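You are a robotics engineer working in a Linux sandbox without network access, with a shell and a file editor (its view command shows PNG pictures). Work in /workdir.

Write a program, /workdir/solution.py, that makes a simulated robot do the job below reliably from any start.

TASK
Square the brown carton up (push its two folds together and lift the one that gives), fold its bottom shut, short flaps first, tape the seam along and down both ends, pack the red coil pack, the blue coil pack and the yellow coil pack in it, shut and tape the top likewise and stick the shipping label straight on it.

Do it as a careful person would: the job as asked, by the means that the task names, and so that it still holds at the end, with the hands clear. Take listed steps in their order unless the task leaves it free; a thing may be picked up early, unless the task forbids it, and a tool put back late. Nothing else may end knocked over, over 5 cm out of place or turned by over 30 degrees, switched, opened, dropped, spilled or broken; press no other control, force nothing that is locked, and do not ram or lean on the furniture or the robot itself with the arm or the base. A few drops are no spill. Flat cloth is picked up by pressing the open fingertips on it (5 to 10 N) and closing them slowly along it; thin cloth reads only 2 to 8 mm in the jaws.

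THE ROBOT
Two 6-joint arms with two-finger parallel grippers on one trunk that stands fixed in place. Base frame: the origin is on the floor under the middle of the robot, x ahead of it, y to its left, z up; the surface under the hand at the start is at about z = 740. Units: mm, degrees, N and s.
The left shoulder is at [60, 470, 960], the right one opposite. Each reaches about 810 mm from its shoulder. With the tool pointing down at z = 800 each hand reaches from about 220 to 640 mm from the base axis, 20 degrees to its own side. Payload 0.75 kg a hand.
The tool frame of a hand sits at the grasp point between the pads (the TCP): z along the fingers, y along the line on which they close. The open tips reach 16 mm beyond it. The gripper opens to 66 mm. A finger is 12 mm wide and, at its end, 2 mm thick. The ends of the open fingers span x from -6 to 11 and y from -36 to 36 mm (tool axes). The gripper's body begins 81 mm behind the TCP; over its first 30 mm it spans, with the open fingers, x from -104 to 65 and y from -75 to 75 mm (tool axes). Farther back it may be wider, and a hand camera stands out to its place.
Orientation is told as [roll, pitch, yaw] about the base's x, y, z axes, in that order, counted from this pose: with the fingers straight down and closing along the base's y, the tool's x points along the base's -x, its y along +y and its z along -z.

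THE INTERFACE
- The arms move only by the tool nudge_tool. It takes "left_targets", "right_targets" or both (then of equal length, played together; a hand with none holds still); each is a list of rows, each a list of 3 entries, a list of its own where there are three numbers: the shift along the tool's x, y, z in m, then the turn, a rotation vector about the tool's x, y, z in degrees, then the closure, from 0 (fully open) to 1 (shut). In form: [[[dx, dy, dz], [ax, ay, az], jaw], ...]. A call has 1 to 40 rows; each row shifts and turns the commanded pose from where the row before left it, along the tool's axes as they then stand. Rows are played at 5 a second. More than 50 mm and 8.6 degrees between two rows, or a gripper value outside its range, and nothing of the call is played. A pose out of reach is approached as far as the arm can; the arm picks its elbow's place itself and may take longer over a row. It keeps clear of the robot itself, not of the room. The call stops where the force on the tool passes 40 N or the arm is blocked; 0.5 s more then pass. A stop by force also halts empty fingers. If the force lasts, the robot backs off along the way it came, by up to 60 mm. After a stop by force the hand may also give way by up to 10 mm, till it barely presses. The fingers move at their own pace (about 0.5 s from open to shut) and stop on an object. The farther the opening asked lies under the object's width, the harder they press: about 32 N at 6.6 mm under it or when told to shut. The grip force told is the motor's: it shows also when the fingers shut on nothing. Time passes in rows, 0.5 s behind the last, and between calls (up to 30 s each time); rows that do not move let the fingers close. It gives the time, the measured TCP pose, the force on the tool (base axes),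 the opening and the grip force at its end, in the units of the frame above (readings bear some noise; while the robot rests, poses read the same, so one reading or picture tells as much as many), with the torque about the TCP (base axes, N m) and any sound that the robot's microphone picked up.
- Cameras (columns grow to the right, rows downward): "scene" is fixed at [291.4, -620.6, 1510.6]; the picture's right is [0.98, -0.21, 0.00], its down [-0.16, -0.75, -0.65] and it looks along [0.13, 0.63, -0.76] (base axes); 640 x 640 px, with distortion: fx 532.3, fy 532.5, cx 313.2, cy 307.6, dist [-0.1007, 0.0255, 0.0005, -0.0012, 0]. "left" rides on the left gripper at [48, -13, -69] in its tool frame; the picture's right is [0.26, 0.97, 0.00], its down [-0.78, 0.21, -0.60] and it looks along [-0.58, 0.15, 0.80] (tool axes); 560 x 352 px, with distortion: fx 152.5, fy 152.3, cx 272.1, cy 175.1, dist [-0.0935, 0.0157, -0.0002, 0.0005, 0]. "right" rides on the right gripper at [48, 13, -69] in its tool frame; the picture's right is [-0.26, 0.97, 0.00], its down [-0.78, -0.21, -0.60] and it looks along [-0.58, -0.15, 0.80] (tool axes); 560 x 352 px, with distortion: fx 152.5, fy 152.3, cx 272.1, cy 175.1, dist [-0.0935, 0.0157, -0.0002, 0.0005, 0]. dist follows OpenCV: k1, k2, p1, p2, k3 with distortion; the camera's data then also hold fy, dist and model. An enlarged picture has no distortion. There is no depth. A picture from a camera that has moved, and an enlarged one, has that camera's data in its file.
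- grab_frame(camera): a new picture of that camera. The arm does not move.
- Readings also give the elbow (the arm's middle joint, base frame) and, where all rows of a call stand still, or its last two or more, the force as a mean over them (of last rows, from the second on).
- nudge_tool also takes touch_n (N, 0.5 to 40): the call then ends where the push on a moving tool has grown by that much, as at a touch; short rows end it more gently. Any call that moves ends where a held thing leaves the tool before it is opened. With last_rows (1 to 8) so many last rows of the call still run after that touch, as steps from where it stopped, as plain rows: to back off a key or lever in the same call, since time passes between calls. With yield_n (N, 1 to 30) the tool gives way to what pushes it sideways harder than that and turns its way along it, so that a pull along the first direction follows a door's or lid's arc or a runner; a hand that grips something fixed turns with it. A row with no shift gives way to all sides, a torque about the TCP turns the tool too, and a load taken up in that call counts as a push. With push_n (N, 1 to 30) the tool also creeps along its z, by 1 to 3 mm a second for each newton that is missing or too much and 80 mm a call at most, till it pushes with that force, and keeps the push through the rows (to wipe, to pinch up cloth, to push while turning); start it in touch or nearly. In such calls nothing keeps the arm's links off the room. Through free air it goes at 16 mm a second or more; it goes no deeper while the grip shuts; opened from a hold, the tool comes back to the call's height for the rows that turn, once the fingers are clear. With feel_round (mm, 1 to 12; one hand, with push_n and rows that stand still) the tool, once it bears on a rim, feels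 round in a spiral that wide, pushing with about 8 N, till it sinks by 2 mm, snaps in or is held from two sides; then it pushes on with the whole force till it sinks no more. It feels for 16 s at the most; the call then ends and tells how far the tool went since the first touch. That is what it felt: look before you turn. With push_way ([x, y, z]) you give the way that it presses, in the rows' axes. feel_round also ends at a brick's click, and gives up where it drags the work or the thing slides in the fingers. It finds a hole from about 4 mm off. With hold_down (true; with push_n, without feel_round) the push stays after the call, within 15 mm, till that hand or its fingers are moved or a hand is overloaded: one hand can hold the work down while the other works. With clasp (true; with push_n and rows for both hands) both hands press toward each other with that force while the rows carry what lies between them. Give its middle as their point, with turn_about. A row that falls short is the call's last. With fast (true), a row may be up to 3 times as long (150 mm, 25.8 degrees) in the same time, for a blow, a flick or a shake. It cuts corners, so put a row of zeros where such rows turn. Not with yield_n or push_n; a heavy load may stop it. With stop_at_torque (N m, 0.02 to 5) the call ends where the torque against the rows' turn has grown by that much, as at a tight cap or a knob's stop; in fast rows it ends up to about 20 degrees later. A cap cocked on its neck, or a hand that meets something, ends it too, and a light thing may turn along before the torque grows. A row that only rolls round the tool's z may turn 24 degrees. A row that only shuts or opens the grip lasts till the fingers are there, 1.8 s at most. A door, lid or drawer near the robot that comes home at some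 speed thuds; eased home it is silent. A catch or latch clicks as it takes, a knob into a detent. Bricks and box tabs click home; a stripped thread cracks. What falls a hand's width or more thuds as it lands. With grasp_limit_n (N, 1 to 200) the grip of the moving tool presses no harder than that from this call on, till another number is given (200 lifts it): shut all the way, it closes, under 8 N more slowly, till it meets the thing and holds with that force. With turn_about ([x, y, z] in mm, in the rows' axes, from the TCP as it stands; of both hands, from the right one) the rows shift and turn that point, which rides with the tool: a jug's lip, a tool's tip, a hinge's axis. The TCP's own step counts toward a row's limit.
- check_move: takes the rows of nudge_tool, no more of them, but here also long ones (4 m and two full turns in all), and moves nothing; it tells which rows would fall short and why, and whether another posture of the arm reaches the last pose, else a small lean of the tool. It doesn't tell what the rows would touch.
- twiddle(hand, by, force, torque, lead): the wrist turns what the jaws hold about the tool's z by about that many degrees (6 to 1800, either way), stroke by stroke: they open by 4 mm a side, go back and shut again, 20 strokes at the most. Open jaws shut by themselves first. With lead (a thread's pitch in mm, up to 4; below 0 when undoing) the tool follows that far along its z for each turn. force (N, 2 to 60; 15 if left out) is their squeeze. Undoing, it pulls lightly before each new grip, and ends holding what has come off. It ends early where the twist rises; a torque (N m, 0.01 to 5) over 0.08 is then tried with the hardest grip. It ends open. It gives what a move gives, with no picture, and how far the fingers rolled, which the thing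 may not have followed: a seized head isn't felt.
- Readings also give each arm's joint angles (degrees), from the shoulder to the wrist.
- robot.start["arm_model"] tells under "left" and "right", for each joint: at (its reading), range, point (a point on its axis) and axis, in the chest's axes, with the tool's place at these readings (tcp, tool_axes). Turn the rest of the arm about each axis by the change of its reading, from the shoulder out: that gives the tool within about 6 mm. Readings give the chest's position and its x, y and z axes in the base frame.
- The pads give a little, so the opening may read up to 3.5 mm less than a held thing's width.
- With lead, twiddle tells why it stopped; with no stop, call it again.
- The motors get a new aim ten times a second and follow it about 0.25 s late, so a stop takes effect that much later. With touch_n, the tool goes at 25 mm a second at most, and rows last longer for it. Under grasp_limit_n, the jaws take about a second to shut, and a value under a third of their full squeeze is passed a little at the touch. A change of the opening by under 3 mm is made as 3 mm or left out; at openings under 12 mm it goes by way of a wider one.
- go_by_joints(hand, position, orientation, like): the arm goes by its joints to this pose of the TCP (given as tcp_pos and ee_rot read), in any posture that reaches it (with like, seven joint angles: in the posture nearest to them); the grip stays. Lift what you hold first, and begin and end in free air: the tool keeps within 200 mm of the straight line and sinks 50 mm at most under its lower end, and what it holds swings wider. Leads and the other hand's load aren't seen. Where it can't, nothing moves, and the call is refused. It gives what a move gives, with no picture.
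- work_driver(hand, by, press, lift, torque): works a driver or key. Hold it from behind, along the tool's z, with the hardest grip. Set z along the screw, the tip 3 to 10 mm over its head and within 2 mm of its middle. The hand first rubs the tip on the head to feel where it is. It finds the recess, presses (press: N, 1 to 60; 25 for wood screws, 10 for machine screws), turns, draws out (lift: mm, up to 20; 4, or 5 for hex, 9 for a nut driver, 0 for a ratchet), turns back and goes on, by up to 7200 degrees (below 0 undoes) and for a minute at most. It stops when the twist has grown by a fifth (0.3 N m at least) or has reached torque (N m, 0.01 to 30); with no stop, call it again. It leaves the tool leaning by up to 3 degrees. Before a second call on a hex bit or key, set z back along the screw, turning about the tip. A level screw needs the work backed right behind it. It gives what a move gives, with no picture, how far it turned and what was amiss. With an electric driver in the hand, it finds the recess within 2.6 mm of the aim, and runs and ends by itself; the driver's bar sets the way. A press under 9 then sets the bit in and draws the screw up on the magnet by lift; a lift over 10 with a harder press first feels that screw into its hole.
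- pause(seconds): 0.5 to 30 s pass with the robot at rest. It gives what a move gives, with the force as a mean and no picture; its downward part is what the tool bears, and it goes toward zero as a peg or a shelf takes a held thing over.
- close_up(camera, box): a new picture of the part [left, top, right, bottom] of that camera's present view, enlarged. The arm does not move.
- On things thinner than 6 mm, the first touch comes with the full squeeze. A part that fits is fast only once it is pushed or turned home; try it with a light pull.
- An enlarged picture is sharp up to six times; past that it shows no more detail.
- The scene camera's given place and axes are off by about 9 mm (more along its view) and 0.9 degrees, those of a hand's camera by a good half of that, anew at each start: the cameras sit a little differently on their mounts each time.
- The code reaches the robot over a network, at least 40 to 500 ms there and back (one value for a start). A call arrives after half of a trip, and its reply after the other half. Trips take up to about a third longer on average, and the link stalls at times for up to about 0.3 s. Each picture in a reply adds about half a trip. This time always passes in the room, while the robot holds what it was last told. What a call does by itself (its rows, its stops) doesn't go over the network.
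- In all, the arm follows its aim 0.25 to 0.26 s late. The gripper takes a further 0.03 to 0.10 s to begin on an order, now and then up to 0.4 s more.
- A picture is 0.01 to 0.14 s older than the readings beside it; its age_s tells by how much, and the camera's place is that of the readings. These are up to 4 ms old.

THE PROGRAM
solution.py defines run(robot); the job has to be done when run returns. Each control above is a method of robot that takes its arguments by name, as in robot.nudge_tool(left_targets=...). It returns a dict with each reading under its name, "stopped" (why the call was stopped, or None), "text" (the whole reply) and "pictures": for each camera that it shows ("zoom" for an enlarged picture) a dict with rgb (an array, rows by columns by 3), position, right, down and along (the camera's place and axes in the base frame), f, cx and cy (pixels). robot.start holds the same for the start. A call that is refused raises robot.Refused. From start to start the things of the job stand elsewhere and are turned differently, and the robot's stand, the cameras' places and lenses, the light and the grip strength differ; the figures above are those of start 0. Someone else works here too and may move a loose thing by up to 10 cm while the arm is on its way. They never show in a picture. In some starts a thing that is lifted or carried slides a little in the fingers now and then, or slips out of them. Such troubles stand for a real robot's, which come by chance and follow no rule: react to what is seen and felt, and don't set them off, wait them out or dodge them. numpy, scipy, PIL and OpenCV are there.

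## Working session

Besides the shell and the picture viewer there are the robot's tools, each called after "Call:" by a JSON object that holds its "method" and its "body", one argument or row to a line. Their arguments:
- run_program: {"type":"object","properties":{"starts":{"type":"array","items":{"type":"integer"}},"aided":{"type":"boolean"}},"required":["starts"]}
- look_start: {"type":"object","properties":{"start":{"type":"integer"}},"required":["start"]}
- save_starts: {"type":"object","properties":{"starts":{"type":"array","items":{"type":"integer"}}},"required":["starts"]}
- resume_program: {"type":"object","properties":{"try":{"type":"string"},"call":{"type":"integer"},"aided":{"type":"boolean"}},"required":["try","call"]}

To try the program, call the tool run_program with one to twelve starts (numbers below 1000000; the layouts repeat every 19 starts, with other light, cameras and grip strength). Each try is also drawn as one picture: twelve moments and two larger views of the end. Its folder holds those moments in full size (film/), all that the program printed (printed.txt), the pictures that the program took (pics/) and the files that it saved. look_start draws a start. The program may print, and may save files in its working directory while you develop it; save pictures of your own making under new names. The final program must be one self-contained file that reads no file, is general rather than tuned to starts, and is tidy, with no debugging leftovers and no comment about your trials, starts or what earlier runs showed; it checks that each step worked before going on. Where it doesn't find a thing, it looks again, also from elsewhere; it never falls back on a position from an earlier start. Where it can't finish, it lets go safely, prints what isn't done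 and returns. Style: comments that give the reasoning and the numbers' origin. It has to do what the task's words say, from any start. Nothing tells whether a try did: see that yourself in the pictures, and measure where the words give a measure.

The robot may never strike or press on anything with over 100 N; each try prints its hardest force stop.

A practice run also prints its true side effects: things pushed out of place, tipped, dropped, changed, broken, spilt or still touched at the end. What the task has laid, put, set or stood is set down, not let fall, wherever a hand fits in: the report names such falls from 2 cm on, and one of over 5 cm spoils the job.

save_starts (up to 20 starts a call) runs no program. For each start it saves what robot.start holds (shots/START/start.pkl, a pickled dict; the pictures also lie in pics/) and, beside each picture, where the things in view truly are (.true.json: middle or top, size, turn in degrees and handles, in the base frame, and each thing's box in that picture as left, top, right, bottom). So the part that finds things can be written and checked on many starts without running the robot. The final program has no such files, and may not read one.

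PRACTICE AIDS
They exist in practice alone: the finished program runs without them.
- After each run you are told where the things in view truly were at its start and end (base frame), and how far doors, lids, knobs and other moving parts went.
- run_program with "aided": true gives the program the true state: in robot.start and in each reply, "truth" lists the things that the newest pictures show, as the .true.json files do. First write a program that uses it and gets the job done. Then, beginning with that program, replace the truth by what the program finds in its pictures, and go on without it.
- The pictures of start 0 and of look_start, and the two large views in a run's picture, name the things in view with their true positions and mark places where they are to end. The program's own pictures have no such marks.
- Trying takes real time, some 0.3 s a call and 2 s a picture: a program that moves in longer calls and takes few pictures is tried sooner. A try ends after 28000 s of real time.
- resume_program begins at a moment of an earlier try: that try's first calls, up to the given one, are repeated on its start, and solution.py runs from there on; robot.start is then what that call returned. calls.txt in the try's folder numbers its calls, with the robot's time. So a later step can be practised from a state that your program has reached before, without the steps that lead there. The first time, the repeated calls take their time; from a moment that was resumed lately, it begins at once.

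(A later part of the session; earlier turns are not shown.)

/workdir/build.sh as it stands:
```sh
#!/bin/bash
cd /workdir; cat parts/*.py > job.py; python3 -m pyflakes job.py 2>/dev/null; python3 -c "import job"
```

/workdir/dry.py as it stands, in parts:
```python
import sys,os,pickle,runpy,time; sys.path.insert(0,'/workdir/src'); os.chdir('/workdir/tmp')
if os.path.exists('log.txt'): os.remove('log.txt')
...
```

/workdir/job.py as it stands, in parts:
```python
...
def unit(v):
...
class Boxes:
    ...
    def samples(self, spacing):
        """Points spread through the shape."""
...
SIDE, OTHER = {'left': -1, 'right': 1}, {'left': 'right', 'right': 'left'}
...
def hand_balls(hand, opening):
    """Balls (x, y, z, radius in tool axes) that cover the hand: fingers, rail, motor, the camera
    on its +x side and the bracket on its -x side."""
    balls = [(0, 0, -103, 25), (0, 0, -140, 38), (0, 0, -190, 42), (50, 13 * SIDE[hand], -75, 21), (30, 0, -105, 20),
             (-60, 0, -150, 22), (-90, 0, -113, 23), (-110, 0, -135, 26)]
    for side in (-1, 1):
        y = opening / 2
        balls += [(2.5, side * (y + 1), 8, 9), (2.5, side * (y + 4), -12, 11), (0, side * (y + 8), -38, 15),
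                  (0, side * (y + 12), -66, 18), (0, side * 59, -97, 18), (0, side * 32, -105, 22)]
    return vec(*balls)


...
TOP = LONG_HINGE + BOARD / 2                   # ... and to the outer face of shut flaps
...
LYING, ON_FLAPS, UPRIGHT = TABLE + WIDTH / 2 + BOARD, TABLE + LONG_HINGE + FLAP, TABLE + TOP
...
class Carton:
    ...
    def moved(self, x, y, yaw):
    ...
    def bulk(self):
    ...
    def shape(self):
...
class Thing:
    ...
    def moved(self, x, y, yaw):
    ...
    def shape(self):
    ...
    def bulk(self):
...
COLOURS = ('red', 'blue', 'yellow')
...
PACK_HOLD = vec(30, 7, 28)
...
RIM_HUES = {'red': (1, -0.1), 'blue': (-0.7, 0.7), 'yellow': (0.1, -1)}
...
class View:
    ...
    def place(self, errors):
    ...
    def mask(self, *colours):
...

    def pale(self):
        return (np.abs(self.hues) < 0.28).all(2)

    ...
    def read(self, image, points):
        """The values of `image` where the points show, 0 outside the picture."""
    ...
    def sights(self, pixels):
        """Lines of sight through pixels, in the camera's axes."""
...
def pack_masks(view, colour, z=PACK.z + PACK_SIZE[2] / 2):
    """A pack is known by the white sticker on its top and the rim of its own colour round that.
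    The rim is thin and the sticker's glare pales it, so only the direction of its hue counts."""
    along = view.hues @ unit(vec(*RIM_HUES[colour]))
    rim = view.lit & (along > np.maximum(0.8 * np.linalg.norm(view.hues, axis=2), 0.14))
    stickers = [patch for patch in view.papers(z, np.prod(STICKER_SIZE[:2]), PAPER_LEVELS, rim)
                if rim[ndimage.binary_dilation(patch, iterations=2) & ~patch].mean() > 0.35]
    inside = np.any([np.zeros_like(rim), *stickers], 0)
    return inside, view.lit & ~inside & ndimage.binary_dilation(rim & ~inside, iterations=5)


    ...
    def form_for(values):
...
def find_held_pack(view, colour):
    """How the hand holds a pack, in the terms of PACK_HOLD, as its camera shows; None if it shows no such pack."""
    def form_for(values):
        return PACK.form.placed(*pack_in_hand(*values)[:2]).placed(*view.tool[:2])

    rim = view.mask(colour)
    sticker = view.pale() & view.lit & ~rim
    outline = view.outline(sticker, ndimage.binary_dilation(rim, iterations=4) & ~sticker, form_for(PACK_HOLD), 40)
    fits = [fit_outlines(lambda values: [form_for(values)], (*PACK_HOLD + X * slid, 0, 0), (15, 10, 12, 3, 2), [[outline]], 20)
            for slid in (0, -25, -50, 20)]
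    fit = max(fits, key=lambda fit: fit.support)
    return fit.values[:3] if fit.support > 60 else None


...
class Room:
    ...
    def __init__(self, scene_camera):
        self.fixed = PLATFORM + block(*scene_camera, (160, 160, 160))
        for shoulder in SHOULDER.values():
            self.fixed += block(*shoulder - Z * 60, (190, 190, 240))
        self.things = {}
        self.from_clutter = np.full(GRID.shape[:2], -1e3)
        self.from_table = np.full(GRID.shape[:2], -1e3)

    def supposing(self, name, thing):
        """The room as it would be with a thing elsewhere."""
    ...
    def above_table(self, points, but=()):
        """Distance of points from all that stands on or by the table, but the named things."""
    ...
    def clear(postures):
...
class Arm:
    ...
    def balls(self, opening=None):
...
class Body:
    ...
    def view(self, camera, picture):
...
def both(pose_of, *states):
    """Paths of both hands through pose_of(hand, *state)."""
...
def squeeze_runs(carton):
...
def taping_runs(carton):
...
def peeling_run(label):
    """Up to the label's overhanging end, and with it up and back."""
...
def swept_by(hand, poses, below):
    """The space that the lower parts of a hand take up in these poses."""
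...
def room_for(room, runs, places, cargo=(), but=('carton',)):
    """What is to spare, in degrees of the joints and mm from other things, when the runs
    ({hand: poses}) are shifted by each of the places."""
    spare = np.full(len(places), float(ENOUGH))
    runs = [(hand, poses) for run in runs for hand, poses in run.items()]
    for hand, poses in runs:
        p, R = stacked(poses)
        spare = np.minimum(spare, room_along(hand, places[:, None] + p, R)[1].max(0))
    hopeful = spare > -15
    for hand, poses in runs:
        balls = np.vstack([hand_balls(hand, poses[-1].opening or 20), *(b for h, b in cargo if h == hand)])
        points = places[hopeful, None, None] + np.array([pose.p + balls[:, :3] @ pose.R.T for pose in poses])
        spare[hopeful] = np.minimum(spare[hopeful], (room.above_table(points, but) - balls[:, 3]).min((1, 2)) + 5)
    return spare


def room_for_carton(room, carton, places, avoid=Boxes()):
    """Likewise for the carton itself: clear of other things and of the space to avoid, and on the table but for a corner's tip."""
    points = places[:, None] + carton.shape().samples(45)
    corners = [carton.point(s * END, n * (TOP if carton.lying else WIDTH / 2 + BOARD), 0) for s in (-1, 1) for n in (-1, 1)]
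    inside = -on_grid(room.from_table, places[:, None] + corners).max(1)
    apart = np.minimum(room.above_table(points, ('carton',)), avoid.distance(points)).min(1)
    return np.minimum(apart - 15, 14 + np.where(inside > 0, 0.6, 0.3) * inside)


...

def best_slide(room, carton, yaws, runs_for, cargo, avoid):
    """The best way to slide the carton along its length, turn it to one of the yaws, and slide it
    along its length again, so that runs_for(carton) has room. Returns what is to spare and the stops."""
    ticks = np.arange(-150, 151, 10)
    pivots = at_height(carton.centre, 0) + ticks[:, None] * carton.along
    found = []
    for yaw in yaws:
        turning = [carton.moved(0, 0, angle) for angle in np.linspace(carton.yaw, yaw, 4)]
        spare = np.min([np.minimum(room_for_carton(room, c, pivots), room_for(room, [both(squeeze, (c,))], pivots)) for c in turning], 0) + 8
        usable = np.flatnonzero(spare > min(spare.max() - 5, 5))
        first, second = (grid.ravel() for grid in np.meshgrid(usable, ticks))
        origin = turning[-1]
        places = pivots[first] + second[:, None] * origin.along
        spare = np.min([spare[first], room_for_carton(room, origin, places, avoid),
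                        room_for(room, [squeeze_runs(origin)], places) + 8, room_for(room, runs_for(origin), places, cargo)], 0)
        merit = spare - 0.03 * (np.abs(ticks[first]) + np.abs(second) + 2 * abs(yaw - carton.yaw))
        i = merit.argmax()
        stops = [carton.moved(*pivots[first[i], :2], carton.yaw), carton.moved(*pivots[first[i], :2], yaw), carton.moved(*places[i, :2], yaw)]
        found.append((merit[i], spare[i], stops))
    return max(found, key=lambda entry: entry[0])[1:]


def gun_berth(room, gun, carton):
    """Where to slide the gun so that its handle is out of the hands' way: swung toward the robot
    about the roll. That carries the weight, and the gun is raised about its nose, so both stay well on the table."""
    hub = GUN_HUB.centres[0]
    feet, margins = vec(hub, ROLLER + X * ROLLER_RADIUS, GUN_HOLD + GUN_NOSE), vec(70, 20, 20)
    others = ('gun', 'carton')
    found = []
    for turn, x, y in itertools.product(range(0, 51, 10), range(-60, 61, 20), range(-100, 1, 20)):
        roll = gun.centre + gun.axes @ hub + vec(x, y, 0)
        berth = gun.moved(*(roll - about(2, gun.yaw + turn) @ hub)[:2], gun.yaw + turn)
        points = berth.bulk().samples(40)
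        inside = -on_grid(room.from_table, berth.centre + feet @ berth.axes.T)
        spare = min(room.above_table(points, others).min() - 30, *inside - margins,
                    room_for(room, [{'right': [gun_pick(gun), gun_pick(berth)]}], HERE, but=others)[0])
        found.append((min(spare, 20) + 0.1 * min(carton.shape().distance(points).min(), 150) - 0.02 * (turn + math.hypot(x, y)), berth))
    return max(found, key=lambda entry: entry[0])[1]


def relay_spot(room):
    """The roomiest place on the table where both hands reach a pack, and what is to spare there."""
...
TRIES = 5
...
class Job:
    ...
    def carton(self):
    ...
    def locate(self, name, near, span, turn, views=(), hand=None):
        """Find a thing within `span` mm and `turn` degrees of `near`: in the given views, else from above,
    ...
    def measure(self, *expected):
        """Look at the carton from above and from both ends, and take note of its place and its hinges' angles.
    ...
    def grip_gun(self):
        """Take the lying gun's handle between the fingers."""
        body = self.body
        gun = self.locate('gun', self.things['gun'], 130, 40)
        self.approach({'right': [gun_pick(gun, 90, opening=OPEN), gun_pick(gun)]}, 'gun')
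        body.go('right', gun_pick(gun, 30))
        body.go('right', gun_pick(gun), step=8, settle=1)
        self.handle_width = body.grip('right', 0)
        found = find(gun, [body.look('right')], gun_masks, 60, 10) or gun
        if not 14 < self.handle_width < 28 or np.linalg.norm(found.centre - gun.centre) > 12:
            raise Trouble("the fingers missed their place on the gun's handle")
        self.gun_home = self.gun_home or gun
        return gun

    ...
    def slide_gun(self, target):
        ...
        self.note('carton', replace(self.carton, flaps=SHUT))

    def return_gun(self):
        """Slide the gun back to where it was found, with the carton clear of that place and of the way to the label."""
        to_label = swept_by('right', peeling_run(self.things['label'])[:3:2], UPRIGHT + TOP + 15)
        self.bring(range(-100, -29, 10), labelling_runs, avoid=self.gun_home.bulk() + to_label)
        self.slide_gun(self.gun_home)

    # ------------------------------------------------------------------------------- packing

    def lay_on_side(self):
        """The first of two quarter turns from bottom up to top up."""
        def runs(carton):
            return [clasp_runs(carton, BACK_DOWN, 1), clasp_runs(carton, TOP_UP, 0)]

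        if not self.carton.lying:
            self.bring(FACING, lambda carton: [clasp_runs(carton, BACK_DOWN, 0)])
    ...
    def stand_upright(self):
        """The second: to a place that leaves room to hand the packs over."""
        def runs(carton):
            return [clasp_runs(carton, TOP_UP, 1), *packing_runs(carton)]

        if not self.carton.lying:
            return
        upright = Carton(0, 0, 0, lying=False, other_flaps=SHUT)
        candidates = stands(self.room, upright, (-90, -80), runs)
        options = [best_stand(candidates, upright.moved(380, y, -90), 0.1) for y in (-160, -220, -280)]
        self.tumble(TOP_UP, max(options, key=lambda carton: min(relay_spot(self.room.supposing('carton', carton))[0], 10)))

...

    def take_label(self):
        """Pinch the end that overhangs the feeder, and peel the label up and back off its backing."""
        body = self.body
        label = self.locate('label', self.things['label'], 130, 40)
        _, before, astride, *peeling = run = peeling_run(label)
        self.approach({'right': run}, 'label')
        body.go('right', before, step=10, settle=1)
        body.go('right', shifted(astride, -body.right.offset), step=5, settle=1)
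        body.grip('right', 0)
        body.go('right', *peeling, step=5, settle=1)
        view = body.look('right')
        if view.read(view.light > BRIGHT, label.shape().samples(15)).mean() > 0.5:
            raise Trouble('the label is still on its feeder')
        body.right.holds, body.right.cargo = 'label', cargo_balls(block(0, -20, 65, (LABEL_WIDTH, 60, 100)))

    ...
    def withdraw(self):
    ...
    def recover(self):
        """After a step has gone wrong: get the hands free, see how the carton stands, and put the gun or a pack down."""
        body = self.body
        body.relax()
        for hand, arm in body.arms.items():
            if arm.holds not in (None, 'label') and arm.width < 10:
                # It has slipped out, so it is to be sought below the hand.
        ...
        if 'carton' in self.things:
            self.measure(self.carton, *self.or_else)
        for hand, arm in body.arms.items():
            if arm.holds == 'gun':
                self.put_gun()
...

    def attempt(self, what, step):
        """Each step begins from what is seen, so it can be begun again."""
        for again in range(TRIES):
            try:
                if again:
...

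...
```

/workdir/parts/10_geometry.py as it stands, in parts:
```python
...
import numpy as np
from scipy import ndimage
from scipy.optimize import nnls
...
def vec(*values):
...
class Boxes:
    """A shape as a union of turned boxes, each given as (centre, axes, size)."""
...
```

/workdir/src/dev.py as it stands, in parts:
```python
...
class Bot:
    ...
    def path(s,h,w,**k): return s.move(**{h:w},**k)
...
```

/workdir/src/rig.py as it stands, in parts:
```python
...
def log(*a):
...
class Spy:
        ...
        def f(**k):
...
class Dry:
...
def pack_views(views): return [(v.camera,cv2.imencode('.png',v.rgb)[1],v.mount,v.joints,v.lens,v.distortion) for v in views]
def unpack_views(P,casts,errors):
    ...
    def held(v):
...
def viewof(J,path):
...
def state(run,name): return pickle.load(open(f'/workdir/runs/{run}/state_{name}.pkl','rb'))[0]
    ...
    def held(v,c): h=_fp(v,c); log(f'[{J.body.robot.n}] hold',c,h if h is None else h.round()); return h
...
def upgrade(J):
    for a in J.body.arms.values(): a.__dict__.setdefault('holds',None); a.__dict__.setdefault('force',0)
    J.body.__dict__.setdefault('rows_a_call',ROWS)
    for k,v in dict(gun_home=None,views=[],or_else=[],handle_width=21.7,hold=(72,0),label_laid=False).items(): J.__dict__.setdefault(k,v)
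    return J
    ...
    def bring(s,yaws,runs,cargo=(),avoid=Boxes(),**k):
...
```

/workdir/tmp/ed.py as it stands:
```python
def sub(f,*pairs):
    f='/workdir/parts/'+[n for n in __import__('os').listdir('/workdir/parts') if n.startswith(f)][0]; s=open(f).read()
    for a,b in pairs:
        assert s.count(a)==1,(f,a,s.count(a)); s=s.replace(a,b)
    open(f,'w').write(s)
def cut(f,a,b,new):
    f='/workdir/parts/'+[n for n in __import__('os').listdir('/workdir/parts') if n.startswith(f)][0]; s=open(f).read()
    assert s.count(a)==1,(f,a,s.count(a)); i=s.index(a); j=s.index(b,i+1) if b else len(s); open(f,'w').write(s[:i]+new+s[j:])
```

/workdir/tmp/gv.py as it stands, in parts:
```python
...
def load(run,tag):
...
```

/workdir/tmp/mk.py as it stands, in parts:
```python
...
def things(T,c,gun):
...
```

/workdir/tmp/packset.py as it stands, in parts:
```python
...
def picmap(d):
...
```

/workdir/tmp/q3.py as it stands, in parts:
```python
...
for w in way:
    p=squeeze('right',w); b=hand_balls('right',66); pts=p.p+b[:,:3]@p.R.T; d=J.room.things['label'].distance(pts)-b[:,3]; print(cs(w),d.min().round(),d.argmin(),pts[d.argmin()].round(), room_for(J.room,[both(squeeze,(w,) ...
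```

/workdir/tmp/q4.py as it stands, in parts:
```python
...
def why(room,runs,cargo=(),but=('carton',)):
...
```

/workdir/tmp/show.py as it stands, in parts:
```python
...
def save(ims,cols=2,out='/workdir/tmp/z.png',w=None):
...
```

```bash
cd /workdir && sed -n '/checkpoint s14/,/checkpoint s16/p' runs/110_start2019/log.txt | cut -c1-330; cat parts/75_roller.py; python - <<'E'
import sys; sys.path.insert(0,'/workdir/tmp')
from packset import picmap
M=picmap('/workdir/runs/110_start2019'); print({k:v.split('/')[-1][:-4] for k,v in M.items() if 564<k<600 or 745<k<756})
E
```

```text
## checkpoint s14 call 543 t None
[553] force [13. 32.] ['attempt2309', 'seal2116']
[563] seen (418.0,-141.2) -34.6 w91 f[86 84 42 43] 0.83 d [ 3. -2.] true [ 418.4 -141.4  792. ] -34.2 lt87 bt43 rt86 Ft45 lw90
~ tapi 418,-141,-35 2
[566] find red tape gun 130 (353,-599,-48) [-1.7 -0.2 -0. ]
[574] find red tape gun 60 (346,-588,-49) [-10.    9.7   0.2]
[574] TROUBLE tape the top: the fingers missed their place on the gun's handle ['seal2117', 'take_gun2051', 'grip_gun1793']
[574] recover
[587] seen (417.4,-142.0) -34.3 w91 f[87 84 44 43] 0.77 d [-1. -1.] true [ 418.4 -141.4  792. ] -34.2 lt87 bt43 rt86 Ft45 lw90
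~ tapi  2
[590] find red tape gun 130 (354,-598,-49) [-2.1  0.2  0.3]
[599] find red tape gun 60 (348,-590,-49) [-8.2  7.9  0.5]
[615] force [22. 30.] ['attempt2309', 'seal2118']
[616] force [21. 30.] ['attempt2309', 'seal2118']
[619] TROUBLE tape the top: the right arm cannot follow its path ['seal2118', 'tape2090', 'climb1621', 'press1611', 'go1602', 'go1055', 'move1049']
[619] recover
[625] heard [' snap']
[631] seen (409.8,-132.8) -34.7 w91 f[87 84 53 52] 0.89 d [-8.  9.] true [ 409.9 -134.5  792. ] -34.3 lt87 bt52 Ft52 rt87 lw90
[639] find red tape gun 130 (354,-598,-49) [-1.7 -0.2  0.1]
~ tapi  4
[642] find red tape gun 130 (354,-599,-49) [-1.8 -0.5 -0. ]
[650] find red tape gun 60 (355,-600,-49) [-1.2 -1.9  0. ]
[704] heard [' snap']
[705] tape [72.  1.] [ 2. -1. -7.] -146,-43:![  6  -4 -17] -128,-43F5:r -128,-29F6:r -128,-10F6:r -130,-8:r -101,16:r -96,16:r -50,16:r 25,16:rrrr 70,16:rr 82,16:r 96,16:r 128,-6F-12:r 128,-43F-14:r 128,-43F-12:s 165,-33:![-14  -2   6]
[715] find red tape gun 130 (352,-599,-49) [-2.5 -0.   0.3]
[723] seen (409.8,-134.6) -34.7 w91 f[90 90 75 92] 0.84 d [-0. -2.] true [ 410.4 -134.5  792. ] -34.2 lt90 rt90 bt90 Ft90 lw90
## checkpoint s15 call 725 t None
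[742] seen (400.4,-131.3) -39.0 w91 f[90 90 90 92] 0.93 d [-1. -2.] true [ 401.3 -131.6  792. ] -38.9 lt90 rt90 bt90 Ft90 lw90
~ labe 400,-131,-39 18
[745] find red tape gun 130 (353,-600,-49) [-2.1 -0.8  0.7]
[753] find red tape gun 60 (342,-588,-48) [-11.4  11.2   0.1]
[753] TROUBLE put the gun back: the fingers missed their place on the gun's handle ['return_gun2129', 'slide_gun1805', 'grip_gun1793']
[753] recover
[766] seen (400.1,-131.4) -39.3 w91 f[91 90 76 92] 0.93 d [-0. -0.] true [ 401.3 -131.6  792. ] -38.9 lt90 rt90 bt90 Ft90 lw90
~ labe  19
[769] find red tape gun 130 (352,-599,-48) [-1.3 -0.2  0.4]
[778] find red tape gun 60 (346,-592,-48) [-8.3  7.1  0.4]
[782] find red tape gun 130 (356,-564,-87) [-1.4 -0.3  0.2]
## checkpoint s16 call 782 t None
# ------------------------------------------------------------------------------- laying tape

PLAY = 6                                       # degrees that the gun twists in the jaws when its roller is pushed
TWIST_PER_MM = 4.8                             # ... and by which that pries them open


class Roller:
    """Steers the held gun by its roller. Places are `way` along the seam and `up` from the carton's top.

    Tape sticks only where the roller presses, and is heard to rip off the roll every 19 mm. The force that it
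    takes depends on the arm's friction, so on each wall it is raised until a rip is heard. Round the
    corners the roller goes without force; it would jump them and tear the tape.
    """

    def __init__(self, body, carton, hold, width):
        self.body, self.arm, self.carton, self.hold = body, body.right, carton, hold
        self.axes = columns(-carton.along, carton.across, Z)
        self.width, self.twisting = width, 1
        self.bias = np.zeros(3)

    @property
    def twist(self):
        return self.twisting * np.clip((self.arm.width - self.width) * TWIST_PER_MM, 0, PLAY)

    def held(self, twist):
        return gun_in_hand(*self.hold, twist)

    def axle(self, twist):
        held = self.held(twist)
        return held.p + held.R @ ROLLER

    def pose(self, way, up, lean, twist=0):
        return shifted(roller_at(self.carton, self.held(twist), way, up, lean), self.axes @ self.bias)

    def go(self, way, up, lean, push=(0, 0), twist=0, trim=0, **pace):
        """Move, pushing (onward, down). Along the axes in `trim`, what the roller lacks is added to later moves.
        Returns what was heard."""
        before = len(self.body.heard)
        self.arm.push = (self.axes @ vec(push[0], 0, -push[1]), self.axle(0))
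        self.body.go('right', self.pose(way, up, lean, twist), step=4, **pace)
        tool = self.arm.pose
        self.lack = (self.carton.point(-way, 0, TOP + up) - tool.p - tool.R @ self.axle(self.twist)) @ self.axes
        self.bias += 0.7 * self.lack * trim
        return self.body.heard[before:]

    def press(self, way, up, lean, forces, twist=None):
        """Raise the push on a wall till a rip is heard. Returns the force."""
        for force in forces:
            if 'rip' in self.go(way, up, lean, (force, 0), twist or self.twist, Y + Z, settle=3):
                break
        return force

    def climb(self):
        """Start the tape on the right end, and bring the roller up onto the top."""
        for gap in (18, 6):
            self.go(-ON_WALL - gap, TAIL, 3, trim=Y + Z)
        force = self.press(-ON_WALL, TAIL, 3, range(3, 12, 2), PLAY)
        for up in (-29, -10):
            force = self.press(-ON_WALL, up, 3, (min(force + 1, 10), min(force + 3, 11)), PLAY) - 1
        self.go(-ON_WALL - 2, -8, 0, settle=3)
        self.go(-ON_WALL + 2, ON_TOP, -3, trim=Y)
        self.go(-END + 8, ON_TOP + 3, -8, trim=X + Y)
        self.go(-END + 13, ON_TOP, -8, (0, 2), settle=1)
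        self.go(-END + 18, ON_TOP, -9, (1, 6), 2, settle=2)

    def finish(self):
        """Roll on to the left end and down it, the handle leading ever more, then raise the handle till the blade cuts."""
        for way, lean in ((25, -30), (70, -38), (82, -40)):
            self.go(way, ON_TOP, lean, (2, 7), PLAY, X + Y)
        # The top's last rip comes 19 mm before its end, and tells better than the readings how far the roller is.
        for way in range(88, 113, 4):
            if 'rip' in self.go(way, ON_TOP, -42, (2, 7), PLAY, Y) and way > 88:
                break
        self.go(way + 3, ON_TOP, -42, (2, 7), PLAY, Y)
        self.go(END - 14, ON_TOP + 2, -55)
        self.twisting = -1
        self.go(ON_WALL - 2, ON_TOP, STEEP)
        self.go(ON_WALL + 6, -6, STEEP, trim=X + Y + Z)
        force = self.press(ON_WALL, -6, STEEP, range(0, -19, -3))
        for up in (-28, TAIL):
            self.go(ON_WALL, up, STEEP, (force - 2, 0), -PLAY, Y)
        for lean in range(-48, -17, 6):
            if 'snap' in self.go(ON_WALL, TAIL, lean, (force, 0), -PLAY, turn=2, settle=1):
                break
        self.go(ON_WALL + 37, TAIL + 10, -40)


{566: '609_right', 569: '612_right', 570: '613_scene', 574: '617_right', 583: '626_right', 585: '628_right', 587: '630_left', 590: '633_right', 594: '637_right', 595: '638_scene', 599: '642_right', 748: '793_right', 749: '794_scene', 753: '798_right'}
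```

```bash
cd /workdir && cp -r parts tmp/parts_110 && head -30 parts/10_geometry.py
cat > tmp/e1.py <<'E'
import sys; sys.path.insert(0,'/workdir/tmp')
from ed import *
cut('20',"    balls = [(0, 0, -103, 25)","    return vec(*balls)",'''    balls = [(0, 0, -103, 30), (0, 0, -140, 38), (0, 0, -190, 42), (50, 13 * SIDE[hand], -77, 19), (-50, 0, -118, 17), (-90, 0, -116, 30)]
    for side in (-1, 1):
        y = opening / 2
        balls += [(2.5, side * (y + 1), 8, 9), (2.5, side * (y + 4), -12, 11), (0, side * (y + 6), -38, 18)]
        balls += [(x, side * out, z, radius) for x in (-10, 10) for out, z, radius in ((y + 14, -66, 17), (64, -91, 16), (34, -96, 20))]
''')
cut('70',"def best_slide(","def gun_berth(",'''def best_slide(room, carton, yaws, runs_for, cargo, avoid):
    """The best way, by slides along the carton's length and turns on the spot, to a stand at one of the
    yaws where runs_for(carton) has room. Returns what is to spare there, and the stops on the way.

    It is a shortest path through a lattice of places and yaws. A mm counts as 0.03 against the room won,
    a degree as twice that, and both as far more where there is less than 8 to spare.
    """
    places = vec(carton.x, carton.y, 0) + vec(*itertools.product(range(-120, 121, 10), range(-180, 181, 10), [0]))
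    origins = [carton.moved(0, 0, yaw) for yaw in range(-115, -14, 5)]
    gaps, count = places - places[:, None], len(places)
    tolls, slides, spare = [], [], np.full((len(origins), count), -1e3)
    for i, origin in enumerate(origins):
        passing = np.minimum(room_for_carton(room, origin, places), room_for(room, [both(squeeze, (origin,))], places))
        tolls.append(0.03 + 0.005 * np.maximum(8 - passing, 0) ** 2)
        lengths = np.abs(gaps @ origin.along)
        slides.append(sparse.csr_matrix((np.abs(gaps @ origin.across) < 2) * (lengths < 100) * (0.5 + lengths * (tolls[i] + tolls[i][:, None]) / 2)))
        if origin.yaw in yaws:
            spare[i] = np.min([room_for_carton(room, origin, places, avoid), room_for(room, [squeeze_runs(origin)], places) + 8,
                               room_for(room, runs_for(origin), places, cargo)], 0)
    start = np.argmin([abs(origin.yaw - carton.yaw) for origin in origins]) * count + count // 2
    turns = sparse.diags(10 * np.ravel(tolls)[count:], count)
    costs, before = dijkstra(sparse.block_diag(slides) + turns, directed=False, indices=start, return_predecessors=True)
    path = [np.argmax(spare.ravel() - costs)]
    while path[0] != start:
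        path.insert(0, before[path[0]])
    stops = [list(leg)[-1][1] for _, leg in itertools.groupby(itertools.pairwise(path), lambda step: abs(step[1] - step[0]) == count)]
    return spare.flat[path[-1]], [carton.moved(*places[node % count, :2], origins[node // count].yaw) for node in stops or path]


''')
sub('10',("from scipy import ndimage","from scipy import ndimage, sparse"))
E
python tmp/e1.py && ./build.sh && cat > tmp/q9.py <<'E'
import sys; sys.path.insert(0,'/workdir/src')
from q4 import *
for r in sys.argv[1:]:
    J=state(r,'s14'); c=J.carton; t=time.time(); s,stops=best_slide(J.room,c,range(-55,-14,5),taping_runs,cargo,Boxes())
    print(r[9:],f'{time.time()-t:.0f}s {c.x:.0f},{c.y:.0f},{c.yaw:.0f}',[f'{k.x:.0f},{k.y:.0f},{k.yaw}' for k in stops],round(s),why(J.room,taping_runs(stops[-1]),cargo)[:2])
E
python tmp/q9.py 110_start2014 110_start2030 105_start1025 105_start1017 110_start2018 110_start2019 105_start1020 105_start1024 110_start2016 110_start2015 110_start2028
```

```text
"""Build a flat carton up, pack three coil packs in it, tape it shut and label it.

Units are mm, degrees, N and s, in the robot's base frame. The file runs from the general to the
particular: geometry, the arms' kinematics, the shapes of the things, seeing, keeping clear of
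things, moving, the hands' poses for each step, and the job itself.
"""
import contextlib
import copy
import itertools
import math
from collections import namedtuple
from dataclasses import dataclass, replace
from functools import partial

import cv2
import numpy as np
from scipy import ndimage
from scipy.optimize import nnls
from scipy.sparse.csgraph import dijkstra
from scipy.spatial.transform import Rotation


class Trouble(Exception):
    """A step did not go as meant; it may be tried again."""


# ---------------------------------------------------------------------------------- geometry

X, Y, Z = np.eye(3)
TABLE = 740.0
2014 7s 435,-89,-94 ['435,-59,-95', '435,-59,-115', '415,-99,-115', '415,-99,-110', '395,-149,-110', '395,-149,-105', '385,-179,-105', '385,-179,-100', '375,-229,-100', '375,-229,-45'] 11 ['11 ljoint p0 q1 w41', '11 ljoint p0 q1 w26']
2030 7s 415,-102,-89 ['415,-102,-105', '395,-172,-105', '395,-172,-100', '385,-222,-100', '385,-222,-50', '375,-212,-50', '375,-212,-45'] 9 ['9 rjoint p5 q4 w71', '15 ljoint p1 q1 w41']
1025 7s 405,-100,-89 ['405,-100,-105', '375,-200,-105', '375,-200,-40'] 7 ['17 rjoint p5 q4 w72', '19 r label p0 b80']
1017 7s 403,-107,-88 ['403,-107,-95', '403,-87,-95', '403,-87,-110', '363,-187,-110', '363,-187,-100', '353,-237,-100', '353,-237,-50'] 6 ['6 ljoint p0 q1 w46', '6 rjoint p5 q4 w68']
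2018 7s 385,-143,-90 ['385,-113,-90', '385,-113,-110', '355,-193,-110', '355,-193,-100', '345,-243,-100', '345,-243,-50'] 3 ['6 ljoint p0 q1 w45', '8 rjoint p5 q4 w68']
2019 6s 459,-123,-84 ['459,-123,-70', '439,-73,-70', '439,-73,-105', '419,-143,-105', '419,-143,-100', '409,-193,-100', '409,-193,-90', '409,-223,-90', '409,-223,-45', '389,-203,-45', '389,-203,-40'] 13 ['13 r label p0 b82', '17 ljoint p0 q1 w26']
1020 7s 401,-140,-91 ['401,-140,-80', '401,-150,-80', '401,-150,-40', '391,-140,-40', '391,-140,-35'] 5 ['5 r label p0 b83', '6 rjoint p5 q4 w74']
1024 7s 395,-141,-89 ['395,-141,-105', '385,-171,-105', '385,-171,-100', '375,-221,-100', '375,-221,-80', '375,-231,-80', '375,-231,-45'] 10 ['10 ljoint p0 q1 w41', '10 ljoint p0 q1 w26']
2016 7s 440,-119,-90 ['440,-119,-100', '440,-109,-100', '440,-109,-105', '430,-139,-105', '430,-139,-100', '420,-189,-100', '420,-189,-90', '420,-219,-90', '420,-219,-85', '420,-239,-85', '420,-239,-50', '410,-229,-50', '410,-229,-45', '390,-209,-45', '390,-209,-40'] 14 ['14 ljoint p0 q1 w27', '16 ljoint p1 q1 w36']
2015 7s 405,-143,-90 ['405,-193,-90', '405,-193,-40'] 17 ['17 ljoint p1 q1 w38', '17 rjoint p5 q4 w72']
2028 7s 419,-156,-91 ['419,-166,-90', '419,-166,-60', '429,-186,-60', '429,-186,-40'] 14 ['14 rjoint p0 q4 w73', '15 ljoint p1 q1 w40']
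```

```bash
cd /workdir && cat > tmp/e2.py <<'E'
import sys; sys.path.insert(0,'/workdir/tmp')
from ed import *
sub('70',("(lengths < 100) * (0.5 + lengths","(lengths < 125) * (0.8 + lengths"),
 ("(room.above_table(points, but) - balls[:, 3]).min((1, 2)) + 5)","(room.above_table(points, but) - balls[:, 3]).min((1, 2)) + 5 - room.caution)"),
 ("return np.minimum(apart - 15, 14","return np.minimum(apart - 15 - room.caution, 14"))
sub('50',("        self.things = {}\n        self.from_clutter","        self.things = {}\n        self.caution = 0                       # mm of clearance that plans allow over the usual\n        self.from_clutter"))
sub('80',("np.linalg.norm(found.centre - gun.centre) > 12","np.linalg.norm(found.centre - gun.centre) > 22"),
 ("""            self.measure(self.carton, *self.or_else)
""","""            self.measure(self.carton, *self.or_else)
            self.withdraw()
"""),
 ('''        """Each step begins from what is seen, so it can be begun again."""
        for again in range(TRIES):
''','''        """Each step begins from what is seen, so it can be begun again; it is then planned with more clearance."""
        for again in range(TRIES):
            self.room.caution = 4 * again
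'''),
 ("min(relay_spot(self.room.supposing('carton', carton))[0], 10)","min(relay_spot(self.room.supposing('carton', carton))[0], 12)"),
)
cut('80',"    def return_gun(self):","    # ------------------------------------------------------------------------------- packing",'''    def return_gun(self):
        """Slide the gun back to where it was found, with the carton clear of that place."""
        self.set_for_labelling(self.gun_home.bulk())
        self.slide_gun(self.gun_home)

''')
sub('80',('''    def take_label(self):
        """Pinch the end that overhangs the feeder, and peel the label up and back off its backing."""
        body = self.body
        label = self.locate('label', self.things['label'], 130, 40)
''','''    def set_for_labelling(self, avoid=Boxes()):
        """Have the carton stand within reach, but out of the hand's way to the feeder."""
        label = self.locate('label', self.things['label'], 130, 40)
        self.bring(range(-100, -29, 10), labelling_runs, avoid=avoid + swept_by('right', peeling_run(label)[:3:2], UPRIGHT + TOP + 15))
        return label

    def take_label(self):
        """Pinch the end that overhangs the feeder, and peel the label up and back off its backing."""
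        body, label = self.body, self.set_for_labelling()
'''))
E
python tmp/e2.py && ./build.sh && sed -i "s/    J.body.__dict__.setdefault('rows_a_call',ROWS)/    J.body.__dict__.setdefault('rows_a_call',ROWS); J.room.__dict__.setdefault('caution',0)/; s/^def state(run,name): return \(.*\)$/def state(run,name): return upgrade(\1)/" src/rig.py && cat > tmp/h4.py <<'E'
"""all in-hand pack pictures of run 110 -> tmp/held110.pkl ; test find_held_pack"""
import sys,re; sys.path.insert(0,'/workdir/src'); sys.path.insert(0,'/workdir/tmp')
from rig import *
from packset import picmap
if not os.path.exists('tmp/held110.pkl'):
    out=[]
    for d in sorted(glob.glob('/workdir/runs/110_*')):
        M=picmap(d); J=state(d[14:],'s9')
        for l in open(d+'/log.txt'):
            m=re.match(r'\[(\d+)\] hold (\w+) \[(.*)\]',l)
            if m: out.append((d[23:],int(m[1]),m[2],vec(*map(float,m[3].split())),pack_views([viewof(J,M[int(m[1])])]),J.body.casts,J.body.errors))
    pickle.dump(out,open('tmp/held110.pkl','wb'))
H=[]
for r,n,c,old,P,casts,err in pickle.load(open('tmp/held110.pkl','rb')):
    v=unpack_views(P,casts,err)[0]; h=job.find_held_pack(v,c); H.append(h if h is not None else vec(0,0,0))
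    if h is None or (abs(h-vec(33,7,27))>vec(5,5,2.5)).any() or abs(h-old).max()>4: print(r,n,c,old,None if h is None else h.round(),end=' | ')
print('\n',len(H),np.median(H,0),np.percentile(H,[2,98],axis=0))
E
python - <<'E'
import sys; sys.path.insert(0,'/workdir/tmp')
from ed import *
sub('40',("""    sticker = view.pale() & view.lit & ~rim
""","""    sticker = ndimage.binary_closing(view.pale() & ~rim, iterations=3) & ~rim    # print and all
"""))
E
./build.sh; python tmp/h4.py
```

```text
2014 502 yellow [ 6.  7. 28.] [ 6.  7. 28.] | 2020 376 red [42.  6. 28.] [44.  6. 28.] | 2020 382 red [41.  6. 28.] [50.  6. 28.] | 2020 429 blue [40.  8. 28.] [45.  8. 28.] | 2020 470 yellow [47.  8. 28.] [47.  8. 28.] | 2020 512 yellow [46.  7. 28.] [46.  7. 28.] | 2020 537 yellow [44.  6. 28.] [44.  6. 28.] | 2020 562 yellow [47.  7. 28.] [48.  7. 28.] | 2020 587 yellow [47.  7. 28.] [47.  7. 28.] | 2023 398 red [39.  7. 28.] [50.  7. 28.] | 2023 404 red [37.  6. 28.] [50.  7. 28.] | 2023 451 blue [50.  6. 27.] [50.  6. 28.] | 2023 463 blue [41.  5. 27.] [40.  6. 27.] | 2023 474 blue [50.  6. 27.] [50.  6. 27.] | 2023 485 blue [44.  5. 27.] [41.  5. 27.] | 2023 496 blue [50.  6. 27.] [50.  6. 27.] | 2023 507 blue [50.  6. 27.] [50.  6. 27.] | 
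 148 [33.   7.2 27.4] [[29.5  4.  25.5]
 [50.  11.2 28.2]]
```

```bash
cd /workdir && python - <<'E'
import sys; sys.path.insert(0,'/workdir/tmp')
from ed import *
sub('40',("""    sticker = ndimage.binary_closing(view.pale() & ~rim, iterations=3) & ~rim    # print and all
""","""    sticker = view.pale() & view.lit & ~rim
"""),("    rim = view.mask(colour)\n","    rim = view.rim(colour)\n"),
("""            for slid in (0, -25, -50, 20)]
    fit = max(fits, key=lambda fit: fit.support)
""","""            for slid in (0, -25, -50)]
    # The sticker's long edges fit wherever the pack has slid to, so it counts as unmoved unless an end shows more.
    fit = max(fits, key=lambda fit: fit.support + 12 * (fit is fits[0]))
"""),
('''    def pale(self):
''','''    def rim(self, colour):
        """A pack's rim is thin and its sticker's glare pales it, so only the direction of its hue counts."""
        return self.lit & (self.hues @ unit(vec(*RIM_HUES[colour])) > np.maximum(0.8 * np.linalg.norm(self.hues, axis=2), 0.14))

    def pale(self):
'''),
('''    """A pack is known by the white sticker on its top and the rim of its own colour round that.
    The rim is thin and the sticker's glare pales it, so only the direction of its hue counts."""
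    along = view.hues @ unit(vec(*RIM_HUES[colour]))
    rim = view.lit & (along > np.maximum(0.8 * np.linalg.norm(view.hues, axis=2), 0.14))
''','''    """A pack is known by the white sticker on its top and the rim of its own colour round that."""
    rim = view.rim(colour)
'''))
E
./build.sh; python tmp/h4.py; cat tmp/h3.py
```

```text
2014 408 red [35.  7. 28.] [30.  8. 28.] | 2014 502 yellow [ 6.  7. 28.] [ 5.  7. 27.] | 2014 544 yellow [36.  8. 28.] [30.  8. 28.] | 2020 376 red [42.  6. 28.] [32.  6. 28.] | 2020 382 red [41.  6. 28.] [32.  6. 28.] | 2020 429 blue [40.  8. 28.] [31.  8. 28.] | 2020 453 yellow [34.  9. 27.] None | 2020 470 yellow [47.  8. 28.] [32.  9. 28.] | 2020 512 yellow [46.  7. 28.] [29.  7. 28.] | 2020 537 yellow [44.  6. 28.] [29.  6. 28.] | 2020 562 yellow [47.  7. 28.] [32.  7. 28.] | 2020 587 yellow [47.  7. 28.] [33.  7. 28.] | 2023 398 red [39.  7. 28.] [32.  7. 28.] | 2023 404 red [37.  6. 28.] [33.  7. 28.] | 2023 445 blue [35.  6. 28.] [30.  6. 28.] | 2023 451 blue [50.  6. 27.] [30.  6. 28.] | 2023 463 blue [41.  5. 27.] [31.  6. 28.] | 2023 474 blue [50.  6. 27.] [31.  6. 28.] | 2023 485 blue [44.  5. 27.] [31.  6. 27.] | 2023 496 blue [50.  6. 27.] [31.  6. 27.] | 2023 507 blue [50.  6. 27.] [30.  6. 27.] | 
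 148 [32.1  7.  26.7] [[29.2  3.2 25.5]
 [34.9 10.8 28.4]]
import sys; sys.path.insert(0,'/workdir/src')
from rig import *
for d,n,col,P,casts,errors in pickle.load(open('/workdir/tmp/held.pkl','rb')):
    v=unpack_views(P,casts,errors)[0]; t=time.time(); h=find_held_pack(v,col); print(f'{d[5:]}:{n}{col[0]}',None if h is None else h.round().astype(int),end=' ')
print(time.time()-t)
```

```bash
cd /workdir && python tmp/h3.py | fold -w 250; python - <<'E'
import sys; sys.path.insert(0,'/workdir/src')
from rig import *
from PIL import Image
for r,n,c,old,P,casts,err in pickle.load(open('tmp/held110.pkl','rb')):
    if r.endswith('2020') and n==453:
        v=unpack_views(P,casts,err)[0]; m=np.stack([v.rim(c),v.mask(c),v.pale()&v.lit],-1)*255; Image.fromarray(np.hstack([v.rgb,np.uint8(m)])).save('tmp/z.png'); print(v.hues[60:140:20,250:330:40].round(2).tolist(),casts)
E
```

```text
1:420r [33  6 25] 1:463b [36  5 19] 1:506y [33  6 26] 7:464r [31  7 26] 7:505b [31  7 26] 7:546y [29  8 22] 0:394r [32  6 25] 0:435b [32  5 25] 0:500y [36  7 25] 102:507r [34  5 25] 102:548b [35  5 26] 102:589y [36  6 26] 3:411r [31  9 26] 3:454b [29
  7 26] 3:497y [31  8 24] 310:389r [34  7 25] 310:432b [38  8 26] 310:475y [37  6 25] 1009:463r [33  5 25] 1009:537b [34  6 25] 1009:580y None 1012:359r [-18   5  25] 1015:426r [31  7 26] 1015:469b [29  8 26] 1015:510y [33  7 26] 1017:369r [31  7 26]
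 1017:414b [31  7 26] 1017:457y [30  9 26] 1018:349r [33  6 25] 1018:390b [34  7 25] 1018:431y [33  7 25] 1019:377r [33  5 25] 1019:420b [30  7 26] 1019:461y [32  4 24] 1020:419r [35  6 25] 1020:460b [34  5 24] 1020:503y [28  5 25] 1021:480r [34  4 2
5] 1021:521b [35  2 25] 1021:562y [34  3 25] 1022:396r [30  6 22] 1023:394r [33 19 27] 1023:437b [35  6 25] 1023:478y [29  8 25] 1024:414r [30  7 26] 1024:455b [29  7 26] 1024:496y [32  7 25] 1025:426r [32 18 27] 1025:469b [30  8 22] 1025:512y [31  7
 26] 0.0393681526184082
[[[0.01, -0.04], [0.01, -0.04]], [[0.01, -0.04], [0.02, -0.04]], [[0.02, -0.09], [0.01, -0.03]], [[0.02, -0.09], [0.02, -0.09]]] {'scene': array([ 0., -0.]), 'right': array([0., 0.]), 'left': array([0., 0.])}
```

View /workdir/tmp/z.png

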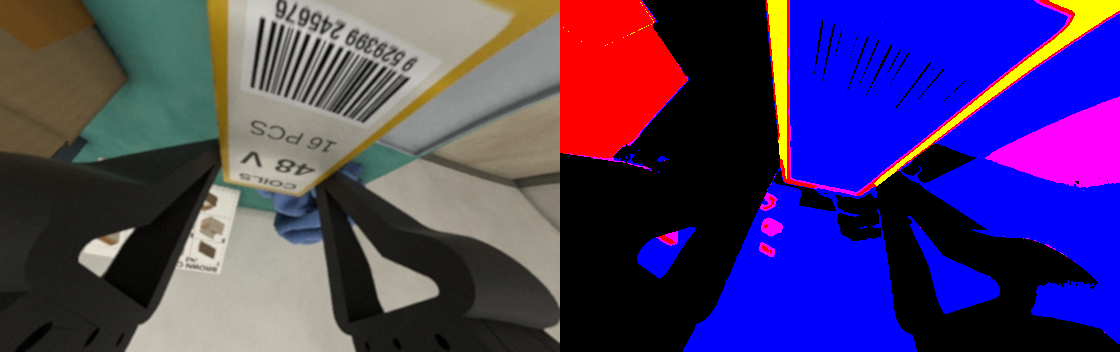

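```bash
cd /workdir && cat > tmp/h5.py <<'E'
import sys; sys.path.insert(0,'/workdir/src')
from rig import *
fo=job.fit_outlines; S=[]
def w(*a): f=fo(*a); S.append((f.support,a[3][0][0].sights.shape[1],*f.values.round())); return f
job.fit_outlines=w; A=[];B=[]
for r,n,c,*_,P,casts,err in pickle.load(open('tmp/held110.pkl','rb'))+pickle.load(open('tmp/held.pkl','rb')):
    v=unpack_views(P,casts,err)[0]; S.clear(); h=job.find_held_pack(v,c); A.append(max(s[0] for s in S))
    if h is None: print(r,n,[list(map(int,s)) for s in S])
    S.clear(); h=job.find_held_pack(v,COLOURS[COLOURS.index(c)-1]); B.append(max([s[0] for s in S]+[0]))
print(np.sort(A)[:12],np.median(A),np.sort(B)[-12:])
E
python tmp/h5.py
```

```text
2020 453 [[57, 248, 27, 8, 38, -1, -3], [57, 248, 27, 8, 38, -1, -3], [19, 248, -18, -11, 24, 2, 0]]
start1009 580 [[55, 226, 33, 7, 26, -1, 0], [55, 226, 32, 7, 26, -1, 0], [17, 226, -10, 6, 22, -1, 0]]
[55 57 61 69 71 73 74 78 79 79 79 81] 133.5 [78 79 80 80 81 81 84 85 86 87 87 87]
```

```bash
cd /workdir && python - <<'E'
import sys; sys.path.insert(0,'/workdir/tmp')
from ed import *
sub('40',("""    sticker = view.pale() & view.lit & ~rim
""","""    patches = ndimage.label(view.pale() & view.lit & ~rim)[0]
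    between_fingers = PACK_HOLD + X * 10
    sticker = patches == 1 + np.bincount(view.read(patches, form_for(PACK_HOLD).samples(10)[-30:]), minlength=2)[1:].argmax()
"""))
sub('40',("    between_fingers = PACK_HOLD + X * 10\n",""),("fit.support > 60 else None","fit.support > 50 else None"))
E
./build.sh; python tmp/h5.py; python tmp/h4.py | tail -3;  python tmp/h3.py | fold -w 250
```

```text
[158 159 166 166 167 167 167 168 168 168 168 168] 214.0 [47 48 49 50 50 50 50 51 56 57 69 87]
2014 408 red [35.  7. 28.] [30.  8. 28.] | 2014 502 yellow [ 6.  7. 28.] [ 5.  7. 27.] | 2014 544 yellow [36.  8. 28.] [31.  8. 28.] | 2020 376 red [42.  6. 28.] [31.  6. 28.] | 2020 382 red [41.  6. 28.] [32.  6. 28.] | 2020 429 blue [40.  8. 28.] [31.  8. 28.] | 2020 470 yellow [47.  8. 28.] [32.  9. 28.] | 2020 512 yellow [46.  7. 28.] [30.  7. 28.] | 2020 537 yellow [44.  6. 28.] [30.  6. 28.] | 2020 562 yellow [47.  7. 28.] [31.  7. 28.] | 2020 587 yellow [47.  7. 28.] [32.  7. 28.] | 2023 398 red [39.  7. 28.] [31.  7. 28.] | 2023 445 blue [35.  6. 28.] [30.  6. 28.] | 2023 451 blue [50.  6. 27.] [32.  6. 28.] | 2023 463 blue [41.  5. 27.] [31.  6. 28.] | 2023 474 blue [50.  6. 27.] [31.  6. 28.] | 2023 485 blue [44.  5. 27.] [31.  6. 27.] | 2023 496 blue [50.  6. 27.] [31.  6. 27.] | 2023 507 blue [50.  6. 27.] [31.  6. 27.] | 
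 148 [32.1  6.9 26.7] [[29.4  3.2 25.5]
 [34.9 10.7 28.4]]
1:420r [33  6 25] 1:463b [36  5 19] 1:506y [33  5 26] 7:464r [31  7 26] 7:505b [30  7 26] 7:546y [29  8 22] 0:394r [32  6 25] 0:435b [32  5 25] 0:500y [36  8 25] 102:507r [34  5 25] 102:548b [34  4 25] 102:589y [36  6 26] 3:411r [31  9 26] 3:454b [30
  7 26] 3:497y [31  8 24] 310:389r [34  6 25] 310:432b [38  6 25] 310:475y [37  6 25] 1009:463r [33  5 25] 1009:537b [34  7 26] 1009:580y [32  6 25] 1012:359r [-18   5  25] 1015:426r [30  7 26] 1015:469b [30  8 26] 1015:510y [33  7 25] 1017:369r [31 
 7 26] 1017:414b [32  7 26] 1017:457y [31  9 26] 1018:349r [33  6 25] 1018:390b [34  7 25] 1018:431y [33  7 25] 1019:377r [33  5 25] 1019:420b [31  7 26] 1019:461y [32  4 24] 1020:419r [35  6 25] 1020:460b [34  5 24] 1020:503y [28  5 25] 1021:480r [3
4  4 25] 1021:521b [34  2 25] 1021:562y [34  2 25] 1022:396r [30  6 22] 1023:394r [33 19 27] 1023:437b [34  6 25] 1023:478y [29  8 25] 1024:414r [29  7 26] 1024:455b [31  7 25] 1024:496y [32  7 25] 1025:426r [32 18 27] 1025:469b [31  7 22] 1025:512y 
[32  6 26] 0.03567242622375488
```

```bash
cd /workdir && python - <<'E'
import sys; sys.path.insert(0,'/workdir/tmp')
from ed import *
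sub('40',(".samples(10)[-30:])",".samples(10))"),("fit.support > 50 else None","fit.support > 80 else None"))
E
./build.sh; python tmp/h5.py; python tmp/h4.py | tail -2;  python tmp/h3.py | grep -o "1012[^]]*]"; cat > dryall.sh <<'E'
#!/bin/bash
# dryall.sh STARTS : dry runs of the whole job, two at a time
cd /workdir; ./build.sh; cp src/whole.py solution.py
printf "%s\n" "$@" | timeout 3000 xargs -P2 -I{} sh -c 'mkdir -p tmp/dry{}; DRYDIR=tmp/dry{} OMP_NUM_THREADS=1 OPENBLAS_NUM_THREADS=1 python3 dry.py {} | cut -c1-300 > tmp/dry{}/out.txt'
for s in "$@"; do echo "$((s%19)) $(cat tmp/dry$s/out.txt | sed 's/dry ok, //' | tr '\n' ' ') $(grep -v "^## check\|tape \[\|recover\|GAVE\|===" tmp/dry$s/log.txt | sed 's/^~ //;s/  / /' | uniq | cut -c1-200 | paste -sd'|' | cut -c1-420)"; done
E
sed -i "s#os.chdir('/workdir/tmp')#os.chdir('/workdir/'+os.environ.get('DRYDIR','tmp'))#" dry.py
./dryall.sh 2014 2015 2016 2017 2018 2019 2020 2021 1015 2023 1017 1018 > tmp/dry_a.txt; cat tmp/dry_a.txt
```

```text
[158 159 166 166 167 167 167 168 168 168 168 168] 214.0 [47 48 49 50 50 50 50 51 56 57 69 87]
 148 [32.1  6.9 26.7] [[29.4  3.2 25.5]
 [34.9 10.7 28.4]]
1012:359r [-18   5  25]
0 2014 rows 4843 cpu 58.3  tapi 360,-190,-35 11|<lam 340,-160,-80 22|relay 19|relay 22|relay 19|pack 14|relay 19|pack 14|relay 19|pack 14|relay 19|fold 15|tapi 370,-220,-45 13|labe 340,-70,-90 22|labe 22
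1 2015 rows 4662 cpu 63.8  tapi 390,-200,-40 7|<lam 370,-160,-80 22|relay 15|relay 22|relay 15|pack 13|relay 15|pack 13|relay 15|pack 13|relay 15|fold 13|tapi 400,-200,-40 16|labe 370,-70,-80 22|labe 22
2 2016 rows 4735 cpu 67.6  tapi 370,-190,-35 9|<lam 370,-200,-80 18|relay -5|relay 22|pack 12|relay 22|pack 12|relay 22|pack 12|relay 22|fold 440,-110,-90 15|fold 15|tapi 390,-200,-40 14|labe 370,-170,-80 21|labe 21
3 2017 rows 4793 cpu 60.2  tapi 370,-190,-35 9|<lam 370,-190,-80 19|relay 11|relay 22|pack 14|relay 22|pack 14|relay 22|pack 14|relay 22|fold 430,-100,-90 18|fold 18|tapi 400,-160,-35 15|labe 11
4 2018 rows 4638 cpu 68.8  tapi 350,-190,-35 11|<lam 330,-150,-90 21|relay 16|relay 22|relay 16|pack 12|relay 16|pack 12|relay 16|pack 12|relay 16|fold 14|tapi 340,-240,-50 6|labe 310,-100,-90 22|labe 22
5 2019 rows 4567 cpu 70.8  tapi 370,-190,-35 9|<lam 360,-170,-80 21|relay -4|relay 22|pack 15|relay 22|pack 15|relay 22|pack 15|relay 22|fold 430,-100,-90 18|fold 18|tapi 390,-210,-40 13|labe 370,-150,-80 22|labe 22
6 2020 rows 4804 cpu 57.4  tapi 400,-200,-40 3|<lam 400,-200,-80 16|relay -11|relay 19|pack 9|relay 19|pack 9|relay 19|pack 9|relay 19|fold 400,-110,-95 19|fold 19|tapi 430,-190,-40 13|labe 13
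7 2021 rows 4648 cpu 63.9  tapi 370,-190,-35 9|<lam 370,-190,-80 19|relay -13|relay 22|pack 14|relay 22|pack 14|relay 22|pack 14|relay 22|fold 430,-100,-90 18|fold 18|tapi 400,-160,-35 15|labe 15
8 1015 rows 4926 cpu 67.9  tapi 370,-190,-35 9|<lam 360,-160,-80 22|relay 3|relay 5|relay 22|pack 12|relay 22|pack 12|relay 22|pack 12|relay 22|fold 400,-100,-95 22|fold 22|tapi 400,-200,-40 16|labe 360,-140,-80 22|labe 22
9 2023 rows 4753 cpu 67.5  tapi 360,-190,-35 11|<lam 340,-170,-85 22|relay 19|relay 22|relay 19|pack 15|relay 19|pack 15|relay 19|pack 15|relay 19|fold 15|tapi 400,-140,-35 6|labe 380,-60,-80 22|labe 22
10 1017 rows 4687 cpu 77.4  tapi 360,-190,-35 11|<lam 340,-170,-85 22|relay 17|relay 22|relay 17|pack 18|relay 17|pack 18|relay 17|pack 18|relay 17|fold 18|tapi 350,-240,-50 5|labe 350,-10,-90 22|labe 22
11 1018 rows 4410 cpu 56.6  tapi 360,-190,-35 11|<lam 340,-170,-85 22|relay 19|relay 22|relay 19|pack 15|relay 19|pack 15|relay 19|pack 15|relay 19|fold 15|tapi 380,-110,-30 7|labe 13
```

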